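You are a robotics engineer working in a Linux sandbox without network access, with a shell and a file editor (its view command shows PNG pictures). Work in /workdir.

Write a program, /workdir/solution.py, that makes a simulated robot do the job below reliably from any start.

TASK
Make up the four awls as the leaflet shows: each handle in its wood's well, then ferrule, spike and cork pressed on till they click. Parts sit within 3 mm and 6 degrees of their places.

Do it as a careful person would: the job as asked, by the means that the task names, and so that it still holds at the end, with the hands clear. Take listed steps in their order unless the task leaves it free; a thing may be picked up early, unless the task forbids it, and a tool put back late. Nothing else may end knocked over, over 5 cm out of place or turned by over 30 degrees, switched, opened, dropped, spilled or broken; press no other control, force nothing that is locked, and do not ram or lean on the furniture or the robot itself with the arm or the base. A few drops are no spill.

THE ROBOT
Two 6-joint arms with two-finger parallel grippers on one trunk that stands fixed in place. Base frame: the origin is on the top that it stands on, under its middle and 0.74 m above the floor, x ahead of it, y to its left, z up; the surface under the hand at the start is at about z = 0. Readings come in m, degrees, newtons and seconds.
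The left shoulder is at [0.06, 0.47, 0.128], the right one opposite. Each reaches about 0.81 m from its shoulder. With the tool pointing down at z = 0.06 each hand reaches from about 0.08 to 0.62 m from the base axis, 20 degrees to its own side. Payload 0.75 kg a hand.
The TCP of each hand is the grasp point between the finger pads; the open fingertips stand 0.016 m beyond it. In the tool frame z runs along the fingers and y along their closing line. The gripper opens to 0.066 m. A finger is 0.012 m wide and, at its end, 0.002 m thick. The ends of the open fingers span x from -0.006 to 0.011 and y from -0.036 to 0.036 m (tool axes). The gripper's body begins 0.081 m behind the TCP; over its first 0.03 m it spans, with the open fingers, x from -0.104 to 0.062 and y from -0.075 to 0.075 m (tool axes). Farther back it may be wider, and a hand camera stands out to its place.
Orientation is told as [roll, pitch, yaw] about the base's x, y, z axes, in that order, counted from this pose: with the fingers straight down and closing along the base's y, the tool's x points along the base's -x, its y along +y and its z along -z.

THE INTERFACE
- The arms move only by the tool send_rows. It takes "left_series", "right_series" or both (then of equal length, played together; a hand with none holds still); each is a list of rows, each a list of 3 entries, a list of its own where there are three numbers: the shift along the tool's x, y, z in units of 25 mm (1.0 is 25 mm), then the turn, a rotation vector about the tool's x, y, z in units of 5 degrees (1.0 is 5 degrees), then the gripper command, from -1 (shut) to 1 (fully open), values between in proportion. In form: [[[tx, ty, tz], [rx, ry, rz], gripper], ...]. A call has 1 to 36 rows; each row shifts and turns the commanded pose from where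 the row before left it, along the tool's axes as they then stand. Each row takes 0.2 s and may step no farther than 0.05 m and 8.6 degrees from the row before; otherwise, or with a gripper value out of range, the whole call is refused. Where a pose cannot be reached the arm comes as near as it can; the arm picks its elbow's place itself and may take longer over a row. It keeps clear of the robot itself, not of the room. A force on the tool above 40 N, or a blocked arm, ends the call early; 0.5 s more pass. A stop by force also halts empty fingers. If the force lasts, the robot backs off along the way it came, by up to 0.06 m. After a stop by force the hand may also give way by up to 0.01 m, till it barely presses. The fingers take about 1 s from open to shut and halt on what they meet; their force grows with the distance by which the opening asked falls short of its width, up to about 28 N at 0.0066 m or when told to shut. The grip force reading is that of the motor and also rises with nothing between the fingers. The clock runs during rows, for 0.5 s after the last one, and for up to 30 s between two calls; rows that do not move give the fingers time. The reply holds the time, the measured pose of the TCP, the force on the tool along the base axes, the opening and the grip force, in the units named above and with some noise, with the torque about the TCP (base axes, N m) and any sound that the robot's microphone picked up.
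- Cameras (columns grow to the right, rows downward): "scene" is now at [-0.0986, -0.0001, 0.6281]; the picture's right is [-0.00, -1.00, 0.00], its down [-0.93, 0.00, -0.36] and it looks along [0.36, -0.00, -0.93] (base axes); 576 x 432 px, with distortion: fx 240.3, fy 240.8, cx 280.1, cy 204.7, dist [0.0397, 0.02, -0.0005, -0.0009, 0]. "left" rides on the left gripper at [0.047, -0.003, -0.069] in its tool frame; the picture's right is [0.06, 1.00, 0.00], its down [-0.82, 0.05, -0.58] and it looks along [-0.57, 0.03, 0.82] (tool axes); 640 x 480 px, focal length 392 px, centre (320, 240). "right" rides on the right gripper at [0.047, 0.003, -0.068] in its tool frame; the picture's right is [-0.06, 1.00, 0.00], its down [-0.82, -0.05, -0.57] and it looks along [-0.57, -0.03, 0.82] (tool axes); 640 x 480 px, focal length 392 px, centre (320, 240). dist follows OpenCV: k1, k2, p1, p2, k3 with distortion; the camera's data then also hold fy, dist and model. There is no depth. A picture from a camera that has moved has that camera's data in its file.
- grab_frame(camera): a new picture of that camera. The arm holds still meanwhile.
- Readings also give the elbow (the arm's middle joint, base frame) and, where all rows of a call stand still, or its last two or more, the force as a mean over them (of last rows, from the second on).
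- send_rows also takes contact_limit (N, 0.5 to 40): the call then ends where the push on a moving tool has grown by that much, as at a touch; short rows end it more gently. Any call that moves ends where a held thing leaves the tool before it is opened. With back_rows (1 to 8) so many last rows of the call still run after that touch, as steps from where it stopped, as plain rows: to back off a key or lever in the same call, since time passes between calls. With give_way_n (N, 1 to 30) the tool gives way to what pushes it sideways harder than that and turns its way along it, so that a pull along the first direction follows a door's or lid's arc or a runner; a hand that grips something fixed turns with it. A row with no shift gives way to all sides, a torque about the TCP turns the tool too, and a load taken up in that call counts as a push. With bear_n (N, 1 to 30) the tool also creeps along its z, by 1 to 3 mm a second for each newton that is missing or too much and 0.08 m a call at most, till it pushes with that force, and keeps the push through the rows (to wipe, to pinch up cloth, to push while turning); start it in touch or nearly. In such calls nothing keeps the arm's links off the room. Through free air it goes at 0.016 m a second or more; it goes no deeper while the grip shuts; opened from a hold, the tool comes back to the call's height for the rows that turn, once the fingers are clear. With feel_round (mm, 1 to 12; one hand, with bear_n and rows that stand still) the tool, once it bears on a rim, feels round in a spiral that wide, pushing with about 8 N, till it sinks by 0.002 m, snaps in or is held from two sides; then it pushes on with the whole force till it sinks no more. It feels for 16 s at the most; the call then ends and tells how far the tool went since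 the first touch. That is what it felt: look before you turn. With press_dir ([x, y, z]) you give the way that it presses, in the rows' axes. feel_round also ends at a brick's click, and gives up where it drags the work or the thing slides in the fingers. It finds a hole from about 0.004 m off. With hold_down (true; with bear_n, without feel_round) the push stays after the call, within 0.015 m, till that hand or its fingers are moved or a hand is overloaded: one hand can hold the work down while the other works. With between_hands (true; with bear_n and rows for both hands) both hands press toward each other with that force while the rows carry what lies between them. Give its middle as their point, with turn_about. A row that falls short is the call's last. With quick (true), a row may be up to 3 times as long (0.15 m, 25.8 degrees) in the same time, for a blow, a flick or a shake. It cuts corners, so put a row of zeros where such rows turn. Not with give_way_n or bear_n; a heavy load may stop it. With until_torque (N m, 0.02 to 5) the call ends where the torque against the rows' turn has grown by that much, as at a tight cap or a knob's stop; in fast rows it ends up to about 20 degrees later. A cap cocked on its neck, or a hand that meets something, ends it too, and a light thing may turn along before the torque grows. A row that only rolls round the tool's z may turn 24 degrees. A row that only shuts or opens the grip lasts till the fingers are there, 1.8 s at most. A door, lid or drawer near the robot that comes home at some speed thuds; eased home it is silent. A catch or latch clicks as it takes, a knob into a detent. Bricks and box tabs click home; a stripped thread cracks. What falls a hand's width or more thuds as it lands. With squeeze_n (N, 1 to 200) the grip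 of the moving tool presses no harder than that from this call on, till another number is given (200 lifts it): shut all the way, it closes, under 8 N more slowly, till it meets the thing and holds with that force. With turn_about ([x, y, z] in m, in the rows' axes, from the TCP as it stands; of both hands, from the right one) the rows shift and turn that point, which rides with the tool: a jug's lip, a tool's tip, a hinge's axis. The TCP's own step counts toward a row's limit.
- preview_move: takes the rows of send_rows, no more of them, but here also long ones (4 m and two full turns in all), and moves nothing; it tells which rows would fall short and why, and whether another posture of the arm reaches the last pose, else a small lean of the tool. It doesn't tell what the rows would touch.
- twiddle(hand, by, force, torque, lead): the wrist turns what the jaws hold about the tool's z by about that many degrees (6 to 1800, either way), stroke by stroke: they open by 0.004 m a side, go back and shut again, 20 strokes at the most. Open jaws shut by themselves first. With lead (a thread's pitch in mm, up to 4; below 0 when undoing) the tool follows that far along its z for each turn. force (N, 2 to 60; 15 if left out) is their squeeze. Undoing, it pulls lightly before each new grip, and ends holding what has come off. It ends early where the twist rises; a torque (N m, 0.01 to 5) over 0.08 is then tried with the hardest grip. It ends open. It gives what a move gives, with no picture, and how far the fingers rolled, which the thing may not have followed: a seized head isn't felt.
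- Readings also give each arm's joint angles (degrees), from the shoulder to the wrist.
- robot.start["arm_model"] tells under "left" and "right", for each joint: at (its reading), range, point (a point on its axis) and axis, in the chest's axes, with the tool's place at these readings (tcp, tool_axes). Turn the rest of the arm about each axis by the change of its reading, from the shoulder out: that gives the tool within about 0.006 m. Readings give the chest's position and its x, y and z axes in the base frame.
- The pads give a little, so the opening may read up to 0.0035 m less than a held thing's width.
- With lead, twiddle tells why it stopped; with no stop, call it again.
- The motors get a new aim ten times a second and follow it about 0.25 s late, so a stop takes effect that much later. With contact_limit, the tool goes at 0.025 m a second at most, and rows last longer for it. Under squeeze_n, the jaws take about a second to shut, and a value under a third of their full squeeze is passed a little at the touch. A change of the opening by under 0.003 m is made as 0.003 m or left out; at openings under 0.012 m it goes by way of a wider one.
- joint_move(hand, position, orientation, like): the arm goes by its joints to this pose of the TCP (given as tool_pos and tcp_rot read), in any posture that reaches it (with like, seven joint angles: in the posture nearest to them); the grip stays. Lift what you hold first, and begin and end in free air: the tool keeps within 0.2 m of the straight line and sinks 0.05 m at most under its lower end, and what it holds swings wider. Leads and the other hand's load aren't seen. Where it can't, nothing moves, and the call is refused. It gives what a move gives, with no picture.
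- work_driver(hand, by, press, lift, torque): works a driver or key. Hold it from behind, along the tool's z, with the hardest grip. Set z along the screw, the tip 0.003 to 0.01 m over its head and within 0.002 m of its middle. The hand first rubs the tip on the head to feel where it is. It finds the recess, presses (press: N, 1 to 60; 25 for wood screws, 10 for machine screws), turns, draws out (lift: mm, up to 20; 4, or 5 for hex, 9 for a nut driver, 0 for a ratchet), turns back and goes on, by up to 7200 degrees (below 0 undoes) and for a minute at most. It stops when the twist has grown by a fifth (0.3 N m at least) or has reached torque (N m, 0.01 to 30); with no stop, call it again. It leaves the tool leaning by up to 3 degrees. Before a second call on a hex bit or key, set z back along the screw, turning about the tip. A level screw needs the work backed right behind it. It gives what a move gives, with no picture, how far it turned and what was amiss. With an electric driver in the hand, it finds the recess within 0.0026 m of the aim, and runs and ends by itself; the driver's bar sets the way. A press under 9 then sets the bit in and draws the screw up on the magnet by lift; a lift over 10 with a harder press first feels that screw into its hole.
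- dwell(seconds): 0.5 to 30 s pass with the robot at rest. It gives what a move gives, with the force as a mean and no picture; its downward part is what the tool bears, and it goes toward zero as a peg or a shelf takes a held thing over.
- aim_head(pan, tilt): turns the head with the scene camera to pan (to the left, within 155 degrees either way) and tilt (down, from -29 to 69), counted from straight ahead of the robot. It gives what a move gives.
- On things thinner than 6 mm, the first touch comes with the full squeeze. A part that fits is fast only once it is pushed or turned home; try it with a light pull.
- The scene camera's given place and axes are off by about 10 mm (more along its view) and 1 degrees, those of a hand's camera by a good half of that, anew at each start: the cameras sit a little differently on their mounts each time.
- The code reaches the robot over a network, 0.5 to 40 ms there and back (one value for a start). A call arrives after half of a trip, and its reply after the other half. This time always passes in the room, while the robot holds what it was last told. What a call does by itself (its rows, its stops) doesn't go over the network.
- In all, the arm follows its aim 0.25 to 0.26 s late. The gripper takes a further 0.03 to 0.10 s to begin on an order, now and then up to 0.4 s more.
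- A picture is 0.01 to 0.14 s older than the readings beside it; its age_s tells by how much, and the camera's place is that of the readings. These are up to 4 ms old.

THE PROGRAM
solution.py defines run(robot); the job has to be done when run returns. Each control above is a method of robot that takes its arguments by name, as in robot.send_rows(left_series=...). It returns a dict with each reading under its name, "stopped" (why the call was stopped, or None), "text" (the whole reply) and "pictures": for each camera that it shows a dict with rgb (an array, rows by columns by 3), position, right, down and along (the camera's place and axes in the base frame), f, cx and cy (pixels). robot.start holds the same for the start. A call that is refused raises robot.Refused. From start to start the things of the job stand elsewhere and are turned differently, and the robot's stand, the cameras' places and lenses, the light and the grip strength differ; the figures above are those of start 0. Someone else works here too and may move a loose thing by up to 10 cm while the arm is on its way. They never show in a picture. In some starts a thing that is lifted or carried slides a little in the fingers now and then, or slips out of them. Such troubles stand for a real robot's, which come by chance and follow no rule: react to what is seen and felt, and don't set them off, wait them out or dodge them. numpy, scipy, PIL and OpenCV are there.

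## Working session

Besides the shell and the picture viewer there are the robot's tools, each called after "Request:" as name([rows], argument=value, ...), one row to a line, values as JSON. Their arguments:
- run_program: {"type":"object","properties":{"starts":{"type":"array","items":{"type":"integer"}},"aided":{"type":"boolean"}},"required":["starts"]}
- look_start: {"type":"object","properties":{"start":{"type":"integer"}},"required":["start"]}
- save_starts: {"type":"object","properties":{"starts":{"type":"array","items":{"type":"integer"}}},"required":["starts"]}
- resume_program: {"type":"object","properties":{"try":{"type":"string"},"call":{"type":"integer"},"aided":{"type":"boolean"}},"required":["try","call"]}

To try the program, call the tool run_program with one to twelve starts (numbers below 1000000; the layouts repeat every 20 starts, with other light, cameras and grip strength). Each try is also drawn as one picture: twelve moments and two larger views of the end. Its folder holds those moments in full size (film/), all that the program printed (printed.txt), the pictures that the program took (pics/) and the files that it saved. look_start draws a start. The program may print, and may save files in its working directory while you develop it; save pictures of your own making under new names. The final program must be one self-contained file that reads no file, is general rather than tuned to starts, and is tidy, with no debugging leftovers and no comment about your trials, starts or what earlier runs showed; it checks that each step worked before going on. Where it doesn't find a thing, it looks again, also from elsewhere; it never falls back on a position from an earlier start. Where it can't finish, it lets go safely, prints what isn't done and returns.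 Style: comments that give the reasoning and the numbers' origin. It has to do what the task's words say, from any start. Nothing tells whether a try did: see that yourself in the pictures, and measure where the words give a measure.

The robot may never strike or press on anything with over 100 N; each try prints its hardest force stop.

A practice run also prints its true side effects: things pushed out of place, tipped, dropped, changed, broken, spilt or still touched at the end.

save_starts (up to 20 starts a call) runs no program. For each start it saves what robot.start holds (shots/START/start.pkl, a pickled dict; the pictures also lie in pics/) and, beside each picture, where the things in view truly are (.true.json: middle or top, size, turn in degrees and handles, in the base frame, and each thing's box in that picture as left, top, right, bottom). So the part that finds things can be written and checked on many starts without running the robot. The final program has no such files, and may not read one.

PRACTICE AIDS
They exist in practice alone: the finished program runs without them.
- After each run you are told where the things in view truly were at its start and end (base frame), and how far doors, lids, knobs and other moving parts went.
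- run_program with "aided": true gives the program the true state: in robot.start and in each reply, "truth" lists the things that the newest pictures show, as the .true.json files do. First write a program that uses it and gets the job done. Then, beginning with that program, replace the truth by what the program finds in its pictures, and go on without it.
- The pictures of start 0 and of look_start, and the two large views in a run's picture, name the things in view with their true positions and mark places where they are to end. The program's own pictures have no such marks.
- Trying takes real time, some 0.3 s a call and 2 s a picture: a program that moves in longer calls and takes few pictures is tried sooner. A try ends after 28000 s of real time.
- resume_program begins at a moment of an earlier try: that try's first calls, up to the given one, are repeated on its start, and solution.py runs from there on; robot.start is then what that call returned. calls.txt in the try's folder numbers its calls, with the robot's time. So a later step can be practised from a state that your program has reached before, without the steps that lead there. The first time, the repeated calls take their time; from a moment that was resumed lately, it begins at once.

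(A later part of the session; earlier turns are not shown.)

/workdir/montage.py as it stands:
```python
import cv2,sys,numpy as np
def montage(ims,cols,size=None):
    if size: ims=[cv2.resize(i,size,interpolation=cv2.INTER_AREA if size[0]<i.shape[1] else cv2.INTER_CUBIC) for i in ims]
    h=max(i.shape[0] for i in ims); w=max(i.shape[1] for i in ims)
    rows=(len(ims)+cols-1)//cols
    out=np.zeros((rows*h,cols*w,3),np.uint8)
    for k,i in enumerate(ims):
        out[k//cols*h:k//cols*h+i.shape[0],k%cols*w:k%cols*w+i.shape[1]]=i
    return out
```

```bash
cd /workdir && cat devhook.py e3.py dev.py t_colour.py
```

```text
# ======== development only ========
import pickle, time, sys, os, traceback
np.set_printoptions(precision=2, suppress=True, linewidth=190, floatmode='fixed')
class Logged:
    def __init__(self, robot, replay=None, upto=0):
        self.real = robot; self.log = [('start', {}, robot.start)] if replay is None else replay[:1]
        self.replay, self.upto = replay, upto; self.start = self.log[0][2]; self.Refused = getattr(robot, 'Refused', KeyError); self.spent = 0
    def __getattr__(self, name):
        def call(**kw):
            n = len(self.log)
            if n <= self.upto:
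                assert self.replay[n][0] == name, (n, name, self.replay[n][0]); rep = self.replay[n][2]
            else:
                if self.real is None: raise SystemExit
                t = time.time(); rep = getattr(self.real, name)(**kw); self.spent += time.time() - t
            self.log.append((name, kw, rep)); return rep
        return call
LEAFLET = Edged([(segment((0,-.21,0),(0,.21,0),10),(1,1,1))],[Convex([(x,y,z) for x,z in((0,0),(0.0965,0.265),(0.193,0)) for y in(-.45,.45)])])
def find_rack(pic):
    S=0.002; X,Y=np.meshgrid(np.arange(0.6,0.05,-S),np.arange(0.45,-0.45,-S),indexing='ij')
    l=np.log(pic.sample(pic.project(np.stack([X,Y,X*0+0.032],-1))[0])+8); mat=np.median(l.reshape(-1,3),0); l-=mat
    w=(np.clip((l[...,0]-l[...,1])/0.4,0,1)*np.clip(l[...,0]/0.6,0,1)).astype('f4')
    def box(L,W,a,ring):
        n=int(L/S)+40|1; y,x=np.mgrid[:n,:n]-n//2; u=(x*np.cos(a)-y*np.sin(a))*S; v=(x*np.sin(a)+y*np.cos(a))*S
        i=(abs(u)<L/2)&(abs(v)<W/2); o=(abs(u)<L/2+ring)&(abs(v)<W/2+ring)&~i
        return (i/i.sum()-o/o.sum()).astype('f4')
    sc,(u,v),t=max(cv2.minMaxLoc(cv2.filter2D(w,-1,box(0.29,0.08,np.radians(t),0.02)))[1::2]+(t,) for t in np.arange(-12,12.1,2))
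    print('rack',sc,X[v,u],Y[v,u],t); return pose([X[v,u]+0.008,Y[v,u],0.034],about(Z,t*DEG))
PICS=[]
def keep(arm,pic,tag,robot):
    rep=robot.log[-1][2]; PICS.append(dict(tag=tag,side=arm.side,shot=rep['pictures'][arm.side],truth=rep.get('truth'),q=arm.q,hand=arm.hand.T,cam=arm.camera.T,opening=arm.opening,rack=arm.calibration.rack.T))
def view(room,arm,tgt,dist,az,lean):
    g=np.array([(a,l,d,y) for a in range(-30,31,10) for l in(-10,-5,0,5,10) for d in(0,.03,.06) for y in(0,.04,.08)],float)
    R=attitude((az+g[:,0])*DEG,(lean+g[:,1])*DEG); c=arm.camera.T
    aimray=unit(c[:3,2]+0.25*c[:3,1]*-1)
    T=pose(tgt+np.c_[0*g[:,3],arm.outward*g[:,3],0*g[:,3]]-(R@aimray)*(dist+g[:,2:3])-R@c[:3,3],R); q=arm.solve(T)
    cost=np.abs(g)@[1/20,1/10,1/0.06,1/0.06]+100*(arm.spare(q).min(1)<3*DEG)+100*((room.clearance(arm,q,0.066)<0.04)|(T[:,2,3]<0.16))
    return T[cost.argmin()] if cost.min()<100 else None
def run(robot):
  robot=Logged(robot); t0=time.time()
  try:
    cal=Calibration(); arms=[Arm(robot,s,cal) for s in('left','right')]; room=Room(arms,[],[])
    for a in arms:
        p=a.hand.T[:3,3]; a.slide(a.chain.shoulder+0.24*heading(a.q[0])+[0,0,0.15]-p,free=False,step=0.03); a.get_in_step(); a.swing([room.home(a)])
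    robot.aim_head(pan=0,tilt=60); rep=robot.grab_frame(camera='scene'); shot=rep['pictures']['scene']; PICS.append(dict(tag='scene',shot=shot,truth=rep.get('truth')))
    cal.place_rack(find_rack(Picture(shot,Body(None,camera_pose(shot)))))
    room.solids+=[cal.rack,Body(LEAFLET,cal.rack.T@pose([0.09,0,-0.034]))]
    for a in arms:
        sg=a.outward; print(a.side,'fingers',a.find_fingers(a.picture()),twist_to(a.mount,a.camera.T)*[1e3,1e3,1e3,57,57,57])
        for az,lean,d,dy in((50,0,0.24,0.04),(5,0,0.24,0.05),(90,10,0.24,0.02),(55,35,0.3,0.0),(20,-25,0.24,0.05),(0,30,0.3,0.05)):
            T=view(room,a,apply(cal.rack.T,[-0.01,sg*dy,0]),d,-sg*az,lean)
            if T is None: print('no view',az,lean); continue
            room.travel(a,T); e=twist_to(T,a.hand.T)[:3]*1e3; pic=a.picture(); H=a.hand.T; ok=cal.update(a,pic,[a.hand]); keep(a,pic,'cal',robot)
            print(ok,'err',e,'inn',twist_to(H,a.hand.T)*[1e3,1e3,1e3,57,57,57],'local',twist_to(np.eye(4),a.local)*[1e3,1e3,1e3,57,57,57])
        for x,y,az,lean in((0.12,0.2,-45,-10),(0.22,0.12,-70,-10),(0.3,0.15,-20,-15),(0.28,0.33,-10,-10),(0.2,0.35,-90,-25),(0.24,0.12,-150,-10)):
            T=pose([x,sg*y,0.27],attitude(sg*az*DEG,lean*DEG)); q=a.solve(T)
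            if a.spare(q).min()<0 or room.clearance(a,q[None],0.066)[0]<0.03: print('skip',x,y); continue
            room.travel(a,T); pic=a.picture(); H=a.hand.T; ok=cal.update(a,pic,[a.hand]); keep(a,pic,'survey',robot)
            print(ok,'inn',twist_to(H,a.hand.T)*[1e3,1e3,1e3,57,57,57])
        print(np.degrees(a.lead).ravel(),np.degrees(a.errors[:6]))
    room.park(arms[1])
  finally:
    pickle.dump((PICS,cal.x),open('pics.pkl','wb')); print('spent',robot.spent,time.time()-t0,len(robot.log)); print(' '*2700)
import pickle, glob, json, sys, time
from montage import *
exec(''.join(open(f).read() for f in sorted(glob.glob('/workdir/src/[a-y]_*.py'))))
np.set_printoptions(precision=2, suppress=True, linewidth=190, floatmode='fixed')
TW=np.array([1e3,1e3,1e3,57.3,57.3,57.3])
def overlay(pic,bodies,blockers,crop=None,zoom=1,gain=1.0,flip=True):
    im=np.clip(pic.rgb[:,:,::-1]*gain,0,255).astype('u1'); o=np.zeros(2)
    if crop is not None:
        (u,v),h=crop; u=int(np.clip(u,h,pic.size[0]-h)); v=int(np.clip(v,h,pic.size[1]-h)); im=im[v-h:v+h,u-h:u+h]; o=np.array([u-h,v-h])
    im=cv2.resize(im,None,fx=zoom,fy=zoom,interpolation=cv2.INTER_CUBIC)
    for b,col in zip(bodies,[(0,0,255),(0,255,0),(255,0,255),(255,255,0),(0,255,255)]*9):
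        for u in pic.outline(b,blockers)[1]: cv2.circle(im,tuple(int(round(a)) for a in (u-o+.5)*zoom-.5),1 if zoom>2 else 0,col,-1)
    return im[::-1,::-1].copy() if flip else im
def logpic(e):
    hand=Body(finger_shape(e['opening']),e['hand']); cam=Body(None,e['cam'],hand); return Picture(e['shot'],cam),hand
def section(pic,T,half,z0,z1,res=8,gain=1.0):
    z=T[:3,2]; x=unit(np.cross(z,pic.eye-T[:3,3]))
    u,v=np.meshgrid(np.arange(-half*res,half*res+1)/res,np.arange(z1*res,z0*res-1,-1)/res)
    P=T[:3,3]+u[...,None]*MM*x+v[...,None]*MM*z; px=pic.project(P)[0].astype('f4')
    return np.clip(cv2.remap(pic.rgb,px[...,0],px[...,1],cv2.INTER_CUBIC)[:,:,::-1]*gain,0,255).astype('u1')
def hcat(ims):
    h=max(i.shape[0] for i in ims); return np.hstack([np.pad(i,((0,h-i.shape[0]),(0,4),(0,0))) for i in ims])
def sets():
    return {int(f.split('start')[1].split('/')[0]):pickle.load(open(f,'rb')) for f in sorted(glob.glob('/workdir/runs/02[01]*/pics.pkl'))}
from dev import *
D=sets(); allT=pickle.load(open('allT.pkl','rb')); rows={}
KN={'handle':HANDLES,'ferrule':FERRULES,'cork':CORKS}
BALLS=[[0,0,0.02,0.055]]+[[-0.13*z,0,z,0.035] for z in np.arange(0.06,0.6,0.04)]+[[0.06,s*0.47,z,r] for s in(1,-1) for z,r in((0,0.11),(0.1,0.075))]
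t0=time.time()
for s,(P,x) in D.items():
    if s==7: continue
    for e in P[2:]:
        pic,hand=logpic(e); rack=Body(RACK,e['rack']); bd=Backdrop(pic,[hand,rack],BALLS)
        for t in allT[s]:
            k=[v for n,v in KN.items() if n in t['name']]
            if not k: continue
            k=k[0]; p=np.array(t['centre']); T=k.on_side(p,t['yaw']*DEG) if k is CORKS else pose(p*[1,1,0]); part=Part(k,T)
            px,dep=pic.project(p)
            if not pic.inside(px,10) or dep>0.45 or dep<0.05: continue
            sc,part.T=bd.match(k.shape,T,np.array([14,14])); vis,th,col=bd.within(part)
            if vis>0.85 and sc>0.5:
                q,_=fit([(pic,part)],[(part,part.T,part.rest_doubt(4))],[hand,rack],(4,3,2,2))
                rows.setdefault(t['name'],[]).append(np.r_[sc,th,col,q[0][0]])
print(time.time()-t0)
for n,r in rows.items():
    r=np.array(r); print(n,len(r))
    for pc in(1,10,50,99): print('   ',np.percentile(r,pc,axis=0))
```

View /workdir/start0/pics/000_scene.png

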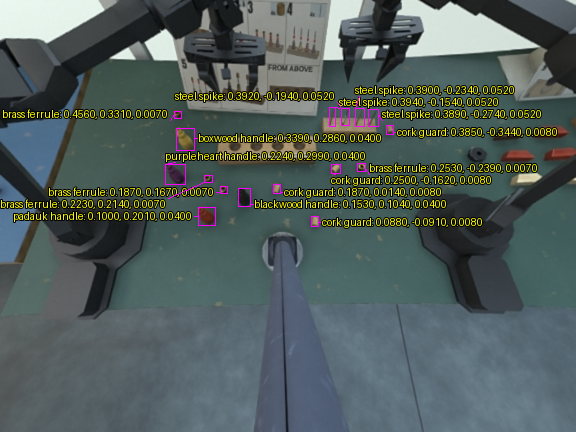

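```bash
cd /workdir && ls old runs v | head -120; cat old/exp_arm.py | sed -n 1,200p; cat sheet.py montage.py map.py; python -c "
import pickle
T=pickle.load(open('allT.pkl','rb'))
for t in T[0]: print(t)
"
```

```text
old:
an1.py
an2.py
an2.txt
an3.py
an4.py
an5.py
an6.py
an7.py
an8.py
an9.py
base.py
exp1.py
exp2.py
exp3.py
exp4.py
exp5.py
exp6.py
exp_arm.py
fingfit.py
kin.py
prof.py
prof2.py
rackfit.py
src0
t1.py

runs:
002_start1
003_start0
004_start0
005_start0
006_start0
007_start1
007_start10
007_start7
008_start0
008_start5
009_start0
010_start0
011_start0
012_start0
013_start0
014_start0
015_start0
016_start0
017_start14
018_start14
019_start14
020_start2
021_start1
021_start10
021_start14
021_start16
021_start19
021_start7
021_start9

v:
a.png
b.png
cal1.png
cal10.png
cal7.png
hyst.png
m0.png
m1.png
map.png
prof.png
sec.png
sheet.png

import pickle, time
np.set_printoptions(precision=2, suppress=True, linewidth=170, floatmode='fixed')
LOG=[]
SLACK=np.radians([0.2,1.0,0.6,0.3,0.35,0.25])
STIFF=np.array([43,265,227,78,37,10.4])
def read_pose(rep, side):
    return pose(rep[side + "_tool_pos"], Rotation.from_euler("xyz", rep[side + "_tcp_rot"], degrees=True).as_matrix() @ TOOL_DOWN)
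def carry(origin, to):
    """Turns a twist about one point into the same motion about another."""
    A = np.eye(6); A[:3, 3:] = np.cross(np.eye(3), to - origin).T
    return A
class Calib:
    def __init__(self, rack):
        self.x = np.r_[np.zeros(24), rack, RACK_HEIGHT, 0]
        arm = np.r_[np.radians([1.2, 0.5, 0.6, 3, 2.5, 2.5]), [0.5*MM]*3, [0.35*DEG]*3]
        self.P = np.diag(np.r_[arm, arm, 0.02, 0.02, 0.001, 2*DEG]**2)
        self.rack = Body(RACK, np.eye(4)); self.place()
    def place(self): self.rack.T = pose(self.x[24:27], turn(UP*self.x[27]))
    def see(self, arm, pic, blockers, wide=False):
        H0 = arm.hand.T; seen = Body(RACK, self.rack.T)
        if wide:
            ray=unit(seen.T[:3,3]-pic.eye)
            sc,seen.T=pic.search(seen,blockers,60,[nudged(seen.T,np.r_[ray*k*MM,0,0,a*DEG]) for k in (-15,0,15) for a in(-4,0,4)],blur=4)
        q,C=fit([(pic,seen)],[(seen,seen.T,spread(20,5))],blockers,(14,10,7,5,3,2,2) if wide else (8,5,3,2,2))
        if q[0][0]<0.7 or q[0][1]<80: print('rack not seen',q); return
        J=np.zeros((6,28)); J[:3,24:27]=np.eye(3); J[5,27]=1
        _,Jq,_=arm.chain.forward(arm.q+arm.errors[:6]); R=H0[:3,:3]
        J[:,arm.slot]=-carry(H0[:3,3],seen.T[:3,3])@np.c_[Jq,np.kron(np.eye(2),R)]
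        miss=twist_to(self.rack.T,seen.T)
        S=J@self.P@J.T+2*C+np.diag(np.r_[[0.3*MM]*3,[0.08*DEG]*3]**2)
        K=self.P@J.T@np.linalg.inv(S); self.x+=K@miss; self.P-=K@S@K.T; self.place()
        arm.hand.T=arm.true(arm.q)
        print('cal',arm.side,'%.2f'%q[0][0],miss*[1e3,1e3,1e3,57,57,57])
class Arm:
    def __init__(self, robot, side, calib, restored=None):
        self.robot, self.side, self.calib = robot, side, calib
        self.slot = slice(0,12) if side=='left' else slice(12,24)
        st=LOG[0]['start'] if restored else robot.start
        self.chain = Chain(st["arm_model"][side], np.array(st["chest position"]))
        self.hand = Body(None, np.eye(4))
        if restored: self.__dict__.update(restored[side]); self.hand.T=self.true(self.q); self.cam=Body(None,self.camT,self.hand); self.hand.shape=finger_shape(self.opening); return
        self.take(robot.start); self.aim = self.read.copy(); self.grip = 1.0; self.qa=self.q
        shot=robot.start['pictures'][side]
        self.cam=Body(None,inverse(self.read)@camera_pose(shot),self.hand); nominal=self.cam.world
        pic=Picture(shot,self.cam); fing=Body(self.hand.shape,self.hand.world); ray=unit(fing.T[:3,3]-pic.eye)
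        sc,T=pic.search(fing,[],60,[shifted(fing.world,ray*k*MM) for k in range(-18,19,3)],blur=2.5)
        self.cam.world=self.hand.world@inverse(T)@self.cam.world
        fit([(pic,self.hand)],[(self.cam,nominal,spread(6,0.4))],[],(8,5,3,2,2))
    @property
    def errors(self): return self.calib.x[self.slot]
    def tool(self): return pose(self.errors[6:9],turn(self.errors[9:]))
    def true(self,q): return self.chain.forward(q+self.errors[:6])[0]@self.tool()
    def joints_for(self,T,seed=None): return self.chain.solve(T@inverse(self.tool()),(self.q if seed is None else seed)+self.errors[:6])-self.errors[:6]
    def take(self, rep):
        self.rep = rep; self.read = read_pose(rep, self.side); self.opening=rep[self.side+'_opening']
        self.q = self.chain.solve(self.read, np.radians(rep[self.side + "_joint angles"])[JOINTS])
        self.hand.T=self.true(self.q); self.hand.shape=finger_shape(self.opening)
    def play(self, qs, step=0.03, tag='', **kw):
        rows = []
        for q in qs:
            tw = twist_to(self.aim, self.chain.forward(q)[0]); n = int(max(np.linalg.norm(tw[:3]) / step, np.linalg.norm(tw[3:]) / (8 * DEG))) + 1
            for k in range(n):
                R = self.aim[:3, :3]
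                rows.append([list(R.T @ tw[:3] / n / 0.025), list(R.T @ tw[3:] / n / (5 * DEG)), self.grip])
                self.aim = nudged(self.aim, tw / n)
        self.qa=qs[-1]
        for k in range(0, len(rows), 36):
            self.take(self.robot.send_rows(**{self.side + "_series": rows[k:k + 36]}, **kw))
            if self.rep["stopped"] or "out of reach" in self.rep["text"]: 
                print('!!', self.rep["stopped"], [l for l in self.rep["text"].split('\n') if 'reach' in l]); self.aim=self.read.copy(); self.qa=self.q; break
        LOG.append(dict(state=state(),kind='move',tag=tag,side=self.side,q=self.q,qa=self.qa,hand=self.hand.T,rep={k:v for k,v in self.rep.items() if k not in('pictures',)}))
    def go(self,*Ts,**kw):
        qs=[]; q=self.q
        for T in Ts: q=self.joints_for(T,q); qs.append(q)
        self.play(qs,**kw)
    def arrive(self, goal, tol=0.6*MM, tries=6):
        qg=self.joints_for(goal); J=self.chain.forward(qg)[1]; down=np.linalg.solve(J,[0,0,-1,0,0,0]); way=np.sign(down)
        lead=way*np.maximum(np.abs(down)*0.02,2.4*SLACK); bias=way*SLACK*0.5; errs=[]
        for _ in range(tries):
            r=np.array([0,0,0,0,0,2*DEG])*way
            self.play([qg+bias-lead*k for k in (1,1,0.5,0.15)]+[qg+bias-r,qg+bias]*4,tag='arrive')
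            e=twist_to(self.hand.T,goal); errs.append(np.linalg.norm(e[:2])*1e3)
            if np.linalg.norm(e[:2])<tol and abs(e[2])<1*MM: break
            bias+=(qg-self.q)*(1 if _==0 else 0.6)
        print('arrive',np.array(errs),e*[1e3,1e3,1e3,57,57,57])
    def shift(self,d,rows=3,**kw):
        J=self.chain.forward(self.q)[1]; T=self.chain.forward(self.q)[0]
        self.play([self.qa+self.chain.solve(shifted(T,np.array(d)*(k+1)/rows),self.q)-self.q for k in range(rows)],**kw)
    def push(self,F,rows=3,**kw):
        J=self.chain.forward(self.q)[1]; dq=J[:3].T@F/STIFF
        self.play([self.qa+dq*(k+1)/rows for k in range(rows)],**kw)
    def gripto(self,opening,rows=10,**kw):
        self.grip=float(np.clip(opening/0.033-1,-1,1)); self.play([self.qa]*rows,**kw)
        print('grip',self.opening,self.rep[self.side+'_finger_force'])
    def snap(self, tag):
        r = self.robot.grab_frame(camera=self.side)
        LOG.append(dict(state=state(),kind='pic',tag=tag,side=self.side,shot=r['pictures'][self.side],q=self.q,hand=self.hand.T,cam=self.cam.T,opening=self.opening,truth=r.get('truth'),others={a.side:(a.hand.T,a.opening) for a in ARMS.values()},rack=self.calib.rack.T))
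        return Picture(r['pictures'][self.side],self.cam)
    def say(self,ref):
        t=self.rep['text']; s=[l for l in t.split('\n') if not l.startswith(('t:','left_','right_','chest','head pan','left joints','right joints'))]
        print('  at',twist_to(ref,self.hand.T)*[1e3,1e3,1e3,57,57,57],'F',self.rep[self.side+'_force'],'op',self.opening,s)
ARMS={}
RACKS={(0.3379, 0.1073, 0.22): (0.318, 0.038), (0.3292, 0.1308, 0.221): (0.358, 0.098), (0.3477, 0.0691, 0.2198): (0.228, -0.018), (0.3197, 0.1532, 0.221): (0.28, 0.076), (0.3508, 0.2285, 0.2431): (0.264, 0.1), (0.3351, 0.114, 0.2202): (0.352, -0.006), (0.317, 0.1581, 0.2209): (0.25, -0.01), (0.3254, 0.1402, 0.2205): (0.242, 0.146), (0.3007, 0.2919, 0.3121): (0.308, 0.086), (0.3257, 0.1401, 0.2213): (0.348, 0.112), (0.3418, 0.2417, 0.2572): (0.32, 0.1), (0.3221, 0.148, 0.221): (0.358, 0.078), (0.3131, 0.1653, 0.2859): (0.324, 0.134), (0.3211, 0.1503, 0.2206): (0.256, -0.008), (0.343, 0.0884, 0.2194): (0.39, 0.008), (0.3509, 0.0511, 0.2193): (0.322, 0.03), (0.3327, 0.2546, 0.2672): (0.258, 0.08), (0.2905, 0.0006, 0.2197): (0.37, -0.028), (0.3451, 0.2374, 0.2436): (0.388, -0.012), (0.327, 0.1368, 0.2211): (0.258, 0.084)}
def park(a):
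    sg=1 if a.side=='left' else -1
    a.go(shifted(a.hand.T,[0,0,max(0,0.22-a.hand.T[2,3])]),pose([0.28,sg*0.36,0.25],attitude(-sg*30*DEG,0)))
def view(tgt,dist,az,lean):
    R=attitude(az*DEG,lean*DEG); return pose(np.array(tgt)-R@np.array([-0.574,0,0.819])*dist-R@np.array([0.047,0,-0.069]),R)
def setup(robot):
    key=min(RACKS,key=lambda k:np.linalg.norm(np.array(k)-robot.start['left_tool_pos'])); rx,ry=RACKS[key]
    cal=Calib([rx,ry])
    for s in('left','right'): ARMS[s]=Arm(robot,s,cal)
    LOG.append(dict(kind='start',start=robot.start))
    park(ARMS['right'])
    for side,sg in(('left',1),('right',-1)):
        a=ARMS[side]
        for k,(az,lean,d,dy) in enumerate(((50,0,0.25,0.04),(10,5,0.24,0.06),(85,15,0.24,0.02),(55,35,0.3,0.0),(30,-12,0.22,0.07))):
            a.go(view([rx-0.01,ry+sg*dy,0.034],d,-sg*az,lean)); cal.see(a,a.snap('cal'),[a.hand],wide=k<3)
        park(a)
    print('rack',cal.x[24:]*[1e3,1e3,1e3,57.3],'\n',np.degrees(cal.x[:6]),np.degrees(cal.x[12:18]))
    return cal,ARMS['left'],ARMS['right']

def state():
    d={k:dict(q=a.q,qa=a.qa,aim=a.aim,grip=a.grip,camT=a.cam.T,read=a.read,opening=a.opening,rep=None) for k,a in ARMS.items()}
    if ARMS: c=ARMS['left'].calib; d['x']=c.x.copy(); d['P']=c.P.copy()
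    return d
def restore(robot,run,call):
    LOG.extend(pickle.load(open('/workdir/runs/'+run+'/log.pkl','rb'))[:call+1]); d=LOG[call]['state']
    cal=Calib([0,0]); cal.x=d['x']; cal.P=d['P']; cal.place()
    for s in('left','right'): ARMS[s]=Arm(robot,s,cal,d)
    return cal,ARMS['left'],ARMS['right']
def bearing(a,p): s=a.chain.points[0]; return np.arctan2(p[1]-s[1],p[0]-s[0])
def tip_pose(p,az,lean,depth=0.011):
    R=attitude(az,lean*DEG); return pose(np.array(p)-R@[0.003,0,depth],R)
def truth(name,near):
    T=[t for t in [e for e in LOG if e['kind']=='pic'][-1]['truth'] if name in t['name']]
    t=min(T,key=lambda t:np.linalg.norm(np.array(t['centre'][:2])-near[:2])); print('   truth',t['name'],t['centre'],t['tilt'],t['foot_top_z'])
def pick(a,G,tag,up=0.02,opening=0.035):
    a.go(shifted(G,[0,0,0.22-G[2,3]]),shifted(G,[0,0,0.05])); a.gripto(opening,3); a.snap(tag+'0')
    a.arrive(shifted(G,[0,0,up]),1*MM); a.snap(tag+'1'); a.shift([0,0,-up]); a.gripto(0); a.say(G); a.snap(tag+'2')
    a.shift([0,0,0.21-G[2,3]],7); a.snap(tag+'3')
def press(a,ref,steps,dF=2.5,gain=0.7):
    hold=a.hand.T; q0=a.qa
    for k in range(steps):
        J=a.chain.forward(a.q)[1]; e=twist_to(a.hand.T,hold); e[2]=0; e[:2]*=max(0,1-0.4*MM/(np.linalg.norm(e[:2])+1e-9)); e[3:]*=0.5
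        dq=J[:3].T@[0,0,-dF]/STIFF+gain*np.linalg.solve(J,e); r=np.array([0,0,0,0,0,1.5*DEG])
        a.play([a.qa+dq*0.5+r,a.qa+dq,a.qa+dq+r,a.qa+dq]); print((k+1)*dF,end=''); a.say(ref)
        if 'heard' in a.rep: break
    a.play([a.qa+(q0-a.qa)*k for k in(0.25,0.5,0.75,1)]); a.say(ref)
import pickle,sys
from montage import *
P,x=pickle.load(open(sys.argv[1]+'/pics.pkl','rb')); ims=[]
for k,e in enumerate(P):
    im=e['shot']['rgb'][:,:,::-1]; im=(im if e['tag']=='scene' else im[::-1,::-1]).copy(); cv2.putText(im,'%d %s'%(k,e['tag']),(5,45),0,1.5,(0,255,255),3); ims.append(im)
cv2.imwrite('v/sheet.png',montage(ims,5,(400,300)))
import cv2,sys,numpy as np
def montage(ims,cols,size=None):
    if size: ims=[cv2.resize(i,size,interpolation=cv2.INTER_AREA if size[0]<i.shape[1] else cv2.INTER_CUBIC) for i in ims]
    h=max(i.shape[0] for i in ims); w=max(i.shape[1] for i in ims)
    rows=(len(ims)+cols-1)//cols
    out=np.zeros((rows*h,cols*w,3),np.uint8)
    for k,i in enumerate(ims):
        out[k//cols*h:k//cols*h+i.shape[0],k%cols*w:k%cols*w+i.shape[1]]=i
    return out
import pickle,json,glob,cv2,numpy as np
from montage import *
racks=pickle.load(open('racks.pkl','rb'))
outs=[];allT={}
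for s in range(20):
    T={}
    for f in glob.glob(f'shots/{s}/pics/*.true.json'):
        for t in json.load(open(f))['things']: T[(t['name'],tuple(t['centre']))]=t
    allT[s]=list(T.values())
    im=np.full((290,440,3),40,'u1'); P=lambda x,y:(int((0.55-y)*400),int((0.65-x)*400))
    rx,ry,_=racks[s]; cv2.rectangle(im,P(rx-.046,ry-.145),P(rx+.03,ry+.145),(60,100,160),1)
    for d in (.096,.032,-.032,-.096): cv2.circle(im,P(rx,ry+d),7,(60,100,160),1)
    for sg in(1,-1): cv2.circle(im,P(.06,sg*.47),20,(128,128,128),1); cv2.circle(im,P(.06,sg*.47),int(.55*400),(70,70,70),1)
    cv2.circle(im,P(0,0),20,(128,128,128),1)
    for t in T.values():
        x,y,_=t['centre']; n=t['name']
        if 'handle' in n: cv2.circle(im,P(x,y),7,dict(bl=(150,150,150),bo=(0,220,220),pa=(0,0,255),pu=(200,0,200))[n[:2]],-1)
        elif 'ferr' in n: cv2.circle(im,P(x,y),4,(0,200,255),1)
        elif 'spike' in n: cv2.circle(im,P(x,y),2,(255,255,255),-1)
        elif 'cork' in n:
            a=np.radians(t['yaw']); cv2.circle(im,P(x,y),3,(100,255,100),-1); cv2.line(im,P(x,y),P(x+.04*np.cos(a),y+.04*np.sin(a)),(100,255,100))
    cv2.putText(im,'%d n=%d'%(s,len(T)),(3,14),0,0.5,(255,255,255)); im[-1]=255; im[:,-1]=255; outs.append(im)
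cv2.imwrite('v/map.png',montage(outs,4)); pickle.dump(allT,open('allT.pkl','wb'))
{'name': 'blackwood handle', 'centre': [0.153, 0.104, 0.04], 'size': [0.034, 0.034, 0.08], 'yaw': 146.0, 'tilt': 0, 'foot_top_z': [0.0, 0.08]}
{'name': 'boxwood handle', 'centre': [0.339, 0.286, 0.04], 'size': [0.034, 0.034, 0.08], 'yaw': 69.0, 'tilt': 0, 'foot_top_z': [0.0, 0.08], 'box': [550, 35, 640, 108]}
{'name': 'padauk handle', 'centre': [0.1, 0.201, 0.04], 'size': [0.034, 0.034, 0.08], 'yaw': -155.0, 'tilt': 0, 'foot_top_z': [0.0, 0.08]}
{'name': 'purpleheart handle', 'centre': [0.224, 0.299, 0.04], 'size': [0.034, 0.034, 0.08], 'yaw': 80.0, 'tilt': 0, 'foot_top_z': [0.0, 0.08]}
{'name': 'brass ferrule', 'centre': [0.456, 0.331, 0.007], 'size': [0.016, 0.016, 0.014], 'yaw': -29.0, 'tilt': 0, 'foot_top_z': [0.0, 0.014], 'box': [557, 203, 587, 229]}
{'name': 'steel spike', 'centre': [0.394, -0.154, 0.052], 'size': [0.005, 0.005, 0.092], 'yaw': 87.0, 'tilt': 0, 'foot_top_z': [0.006, 0.098]}
{'name': 'cork guard', 'centre': [0.25, -0.162, 0.008], 'size': [0.017, 0.017, 0.024], 'yaw': -45.0, 'tilt': 91, 'foot_top_z': [0.0, 0.017]}
{'name': 'brass ferrule', 'centre': [0.187, 0.167, 0.007], 'size': [0.016, 0.016, 0.014], 'yaw': -120.0, 'tilt': 0, 'foot_top_z': [0.0, 0.014]}
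{'name': 'steel spike', 'centre': [0.392, -0.194, 0.052], 'size': [0.005, 0.005, 0.092], 'yaw': 87.0, 'tilt': 0, 'foot_top_z': [0.006, 0.098]}
{'name': 'cork guard', 'centre': [0.385, -0.344, 0.008], 'size': [0.017, 0.017, 0.024], 'yaw': 2.0, 'tilt': 91, 'foot_top_z': [0.0, 0.017]}
{'name': 'brass ferrule', 'centre': [0.223, 0.214, 0.007], 'size': [0.016, 0.016, 0.014], 'yaw': -41.0, 'tilt': 0, 'foot_top_z': [0.0, 0.014]}
{'name': 'steel spike', 'centre': [0.39, -0.234, 0.052], 'size': [0.005, 0.005, 0.092], 'yaw': 87.0, 'tilt': 0, 'foot_top_z': [0.006, 0.098]}
{'name': 'cork guard', 'centre': [0.088, -0.091, 0.008], 'size': [0.017, 0.017, 0.024], 'yaw': -7.0, 'tilt': 91, 'foot_top_z': [0.0, 0.017]}
{'name': 'brass ferrule', 'centre': [0.253, -0.239, 0.007], 'size': [0.016, 0.016, 0.014], 'yaw': 32.0, 'tilt': 0, 'foot_top_z': [0.0, 0.014]}
{'name': 'steel spike', 'centre': [0.389, -0.274, 0.052], 'size': [0.005, 0.005, 0.092], 'yaw': 87.0, 'tilt': 0, 'foot_top_z': [0.006, 0.098]}
{'name': 'cork guard', 'centre': [0.187, 0.014, 0.008], 'size': [0.017, 0.017, 0.024], 'yaw': 167.0, 'tilt': 91, 'foot_top_z': [0.0, 0.017]}
```

View /workdir/v/map.png

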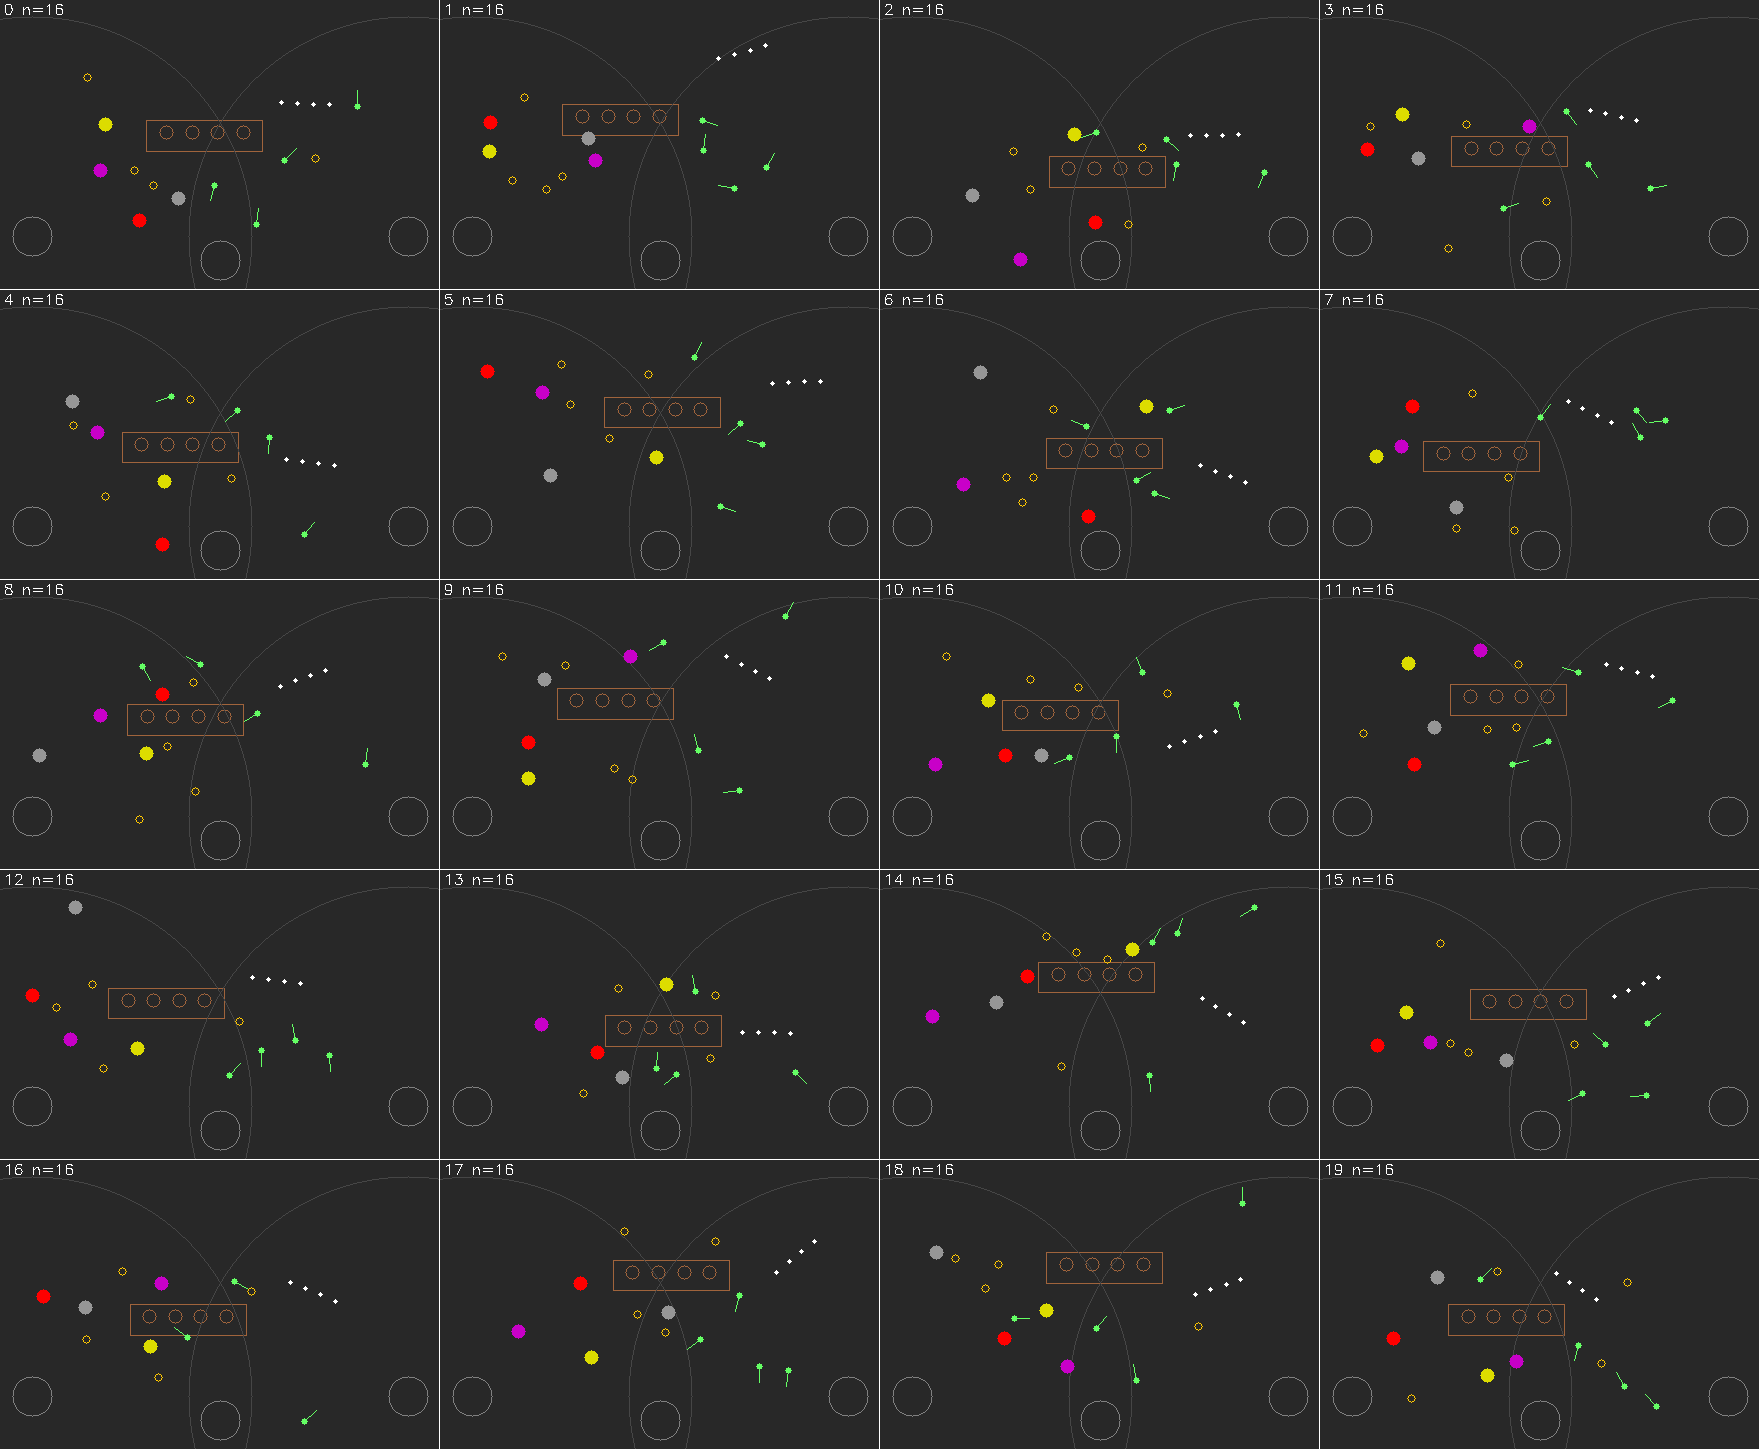

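```bash
cd /workdir && python sheet.py runs/021_start9 && cat runs/021_start9/printed.txt | head -50; ls runs/021_start9
```

```text
rack 0.6428965330123901 0.33999999999999975 0.10799999999999971 0.0
left fingers True [ 0.81 -3.78  5.87 -0.17 -0.08 -0.48]
True err [ 1.04 -0.15  1.52] inn [ 4.74  1.67  2.22  0.33 -1.76  0.18] local [ 0.08 -0.15  0.44 -0.00 -0.00 -0.00]
True err [-0.19 -0.47  0.29] inn [-3.12 -2.44  0.10  0.06 -0.07 -0.22] local [ 0.08 -0.15 -0.03 -0.00  0.00 -0.02]
True err [ 0.36 -0.37 -1.80] inn [ 0.78  0.99 -1.04  0.26  0.12  0.13] local [ 0.17 -0.01  0.48  0.01  0.04 -0.01]
True err [-0.59 -0.82  0.43] inn [-0.81  0.40 -0.49 -0.12  0.22  0.09] local [-0.02 -0.13  0.13  0.06  0.00  0.02]
True err [ 0.99  0.82 -0.90] inn [ 0.01 -0.08 -0.21  0.12 -0.01  0.18] local [ 0.03 -0.01  0.06 -0.03  0.02 -0.07]
True err [-0.06  0.88 -0.61] inn [ 0.03 -0.70  0.35 -0.18 -0.05 -0.05] local [-0.16 -0.24  0.04  0.07 -0.06 -0.03]
True inn [ 0.17  0.13  0.13 -0.04 -0.12  0.02]
True inn [-0.01  0.23  0.33 -0.01  0.02  0.06]
True inn [-0.03 -0.12 -0.15  0.05  0.05 -0.00]
True inn [-0.23 -0.63 -0.39  0.09 -0.05 -0.07]
True inn [ 0.14 -0.25  0.05 -0.08 -0.07 -0.02]
True inn [ 0.12  0.10  0.02 -0.06 -0.00  0.04]
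[ 0.15 -0.21  0.03  0.35  0.31  0.10 -0.17 -1.88 -0.53 -0.38 -0.25  0.01] [-0.78 -0.30 -0.11  2.03 -0.44 -1.46]
right fingers True [ 3.51  4.54 -0.88  0.45  0.18 -0.34]
no view 50 0
no view 5 0
False err [ 0.25 -0.66  1.23] inn [0.00 0.00 0.00 0.00 0.00 0.00] local [0.00 0.00 0.00 0.00 0.00 0.00]
True err [-0.56  0.35 -3.38] inn [-2.28  3.18  2.34 -2.95 -4.86  3.55] local [ 0.46  0.77  0.27 -0.02  0.13 -0.05]
no view 20 -25
True err [0.05 0.74 0.44] inn [ 1.04  0.50 -0.72  0.09 -0.19 -0.21] local [0.12 0.04 0.15 0.02 0.02 0.07]
True inn [ 0.99  0.90 -0.59  0.09  0.13  0.05]
True inn [-0.19  0.60 -0.28  0.18  0.27  0.02]
False inn [0.00 0.00 0.00 0.00 0.00 0.00]
False inn [0.00 0.00 0.00 0.00 0.00 0.00]
False inn [0.00 0.00 0.00 0.00 0.00 0.00]
True inn [-0.39  0.24 -0.31 -0.18  0.30 -0.12]
[ 0.18 -0.00  0.05  0.16  0.23  0.26 -0.08 -1.84 -0.83 -0.28 -0.28 -0.10] [ 1.68  0.67 -0.75 -5.69  0.79 -0.57]
spent 82.10949897766113 84.60824537277222 55
                                                                                                                                                                                                                                                                                                                                                                                                                                                                                                                                                                                                                                                                                                                                                                                                                                                                                                                                                                                                                                                                                                                                                                                                                                                                                                                                                                                                                                                                                                  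                                                                                                                                                                                                                                                                                                                                                                                                                                                                                                                                                                                                                                                                                                                                                                                                                                                                                                                                                                                                                                                                                                                                                                                                                                                                                                          
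calls.txt
film
film.png
pics
pics.pkl
printed.txt
solution.py
```

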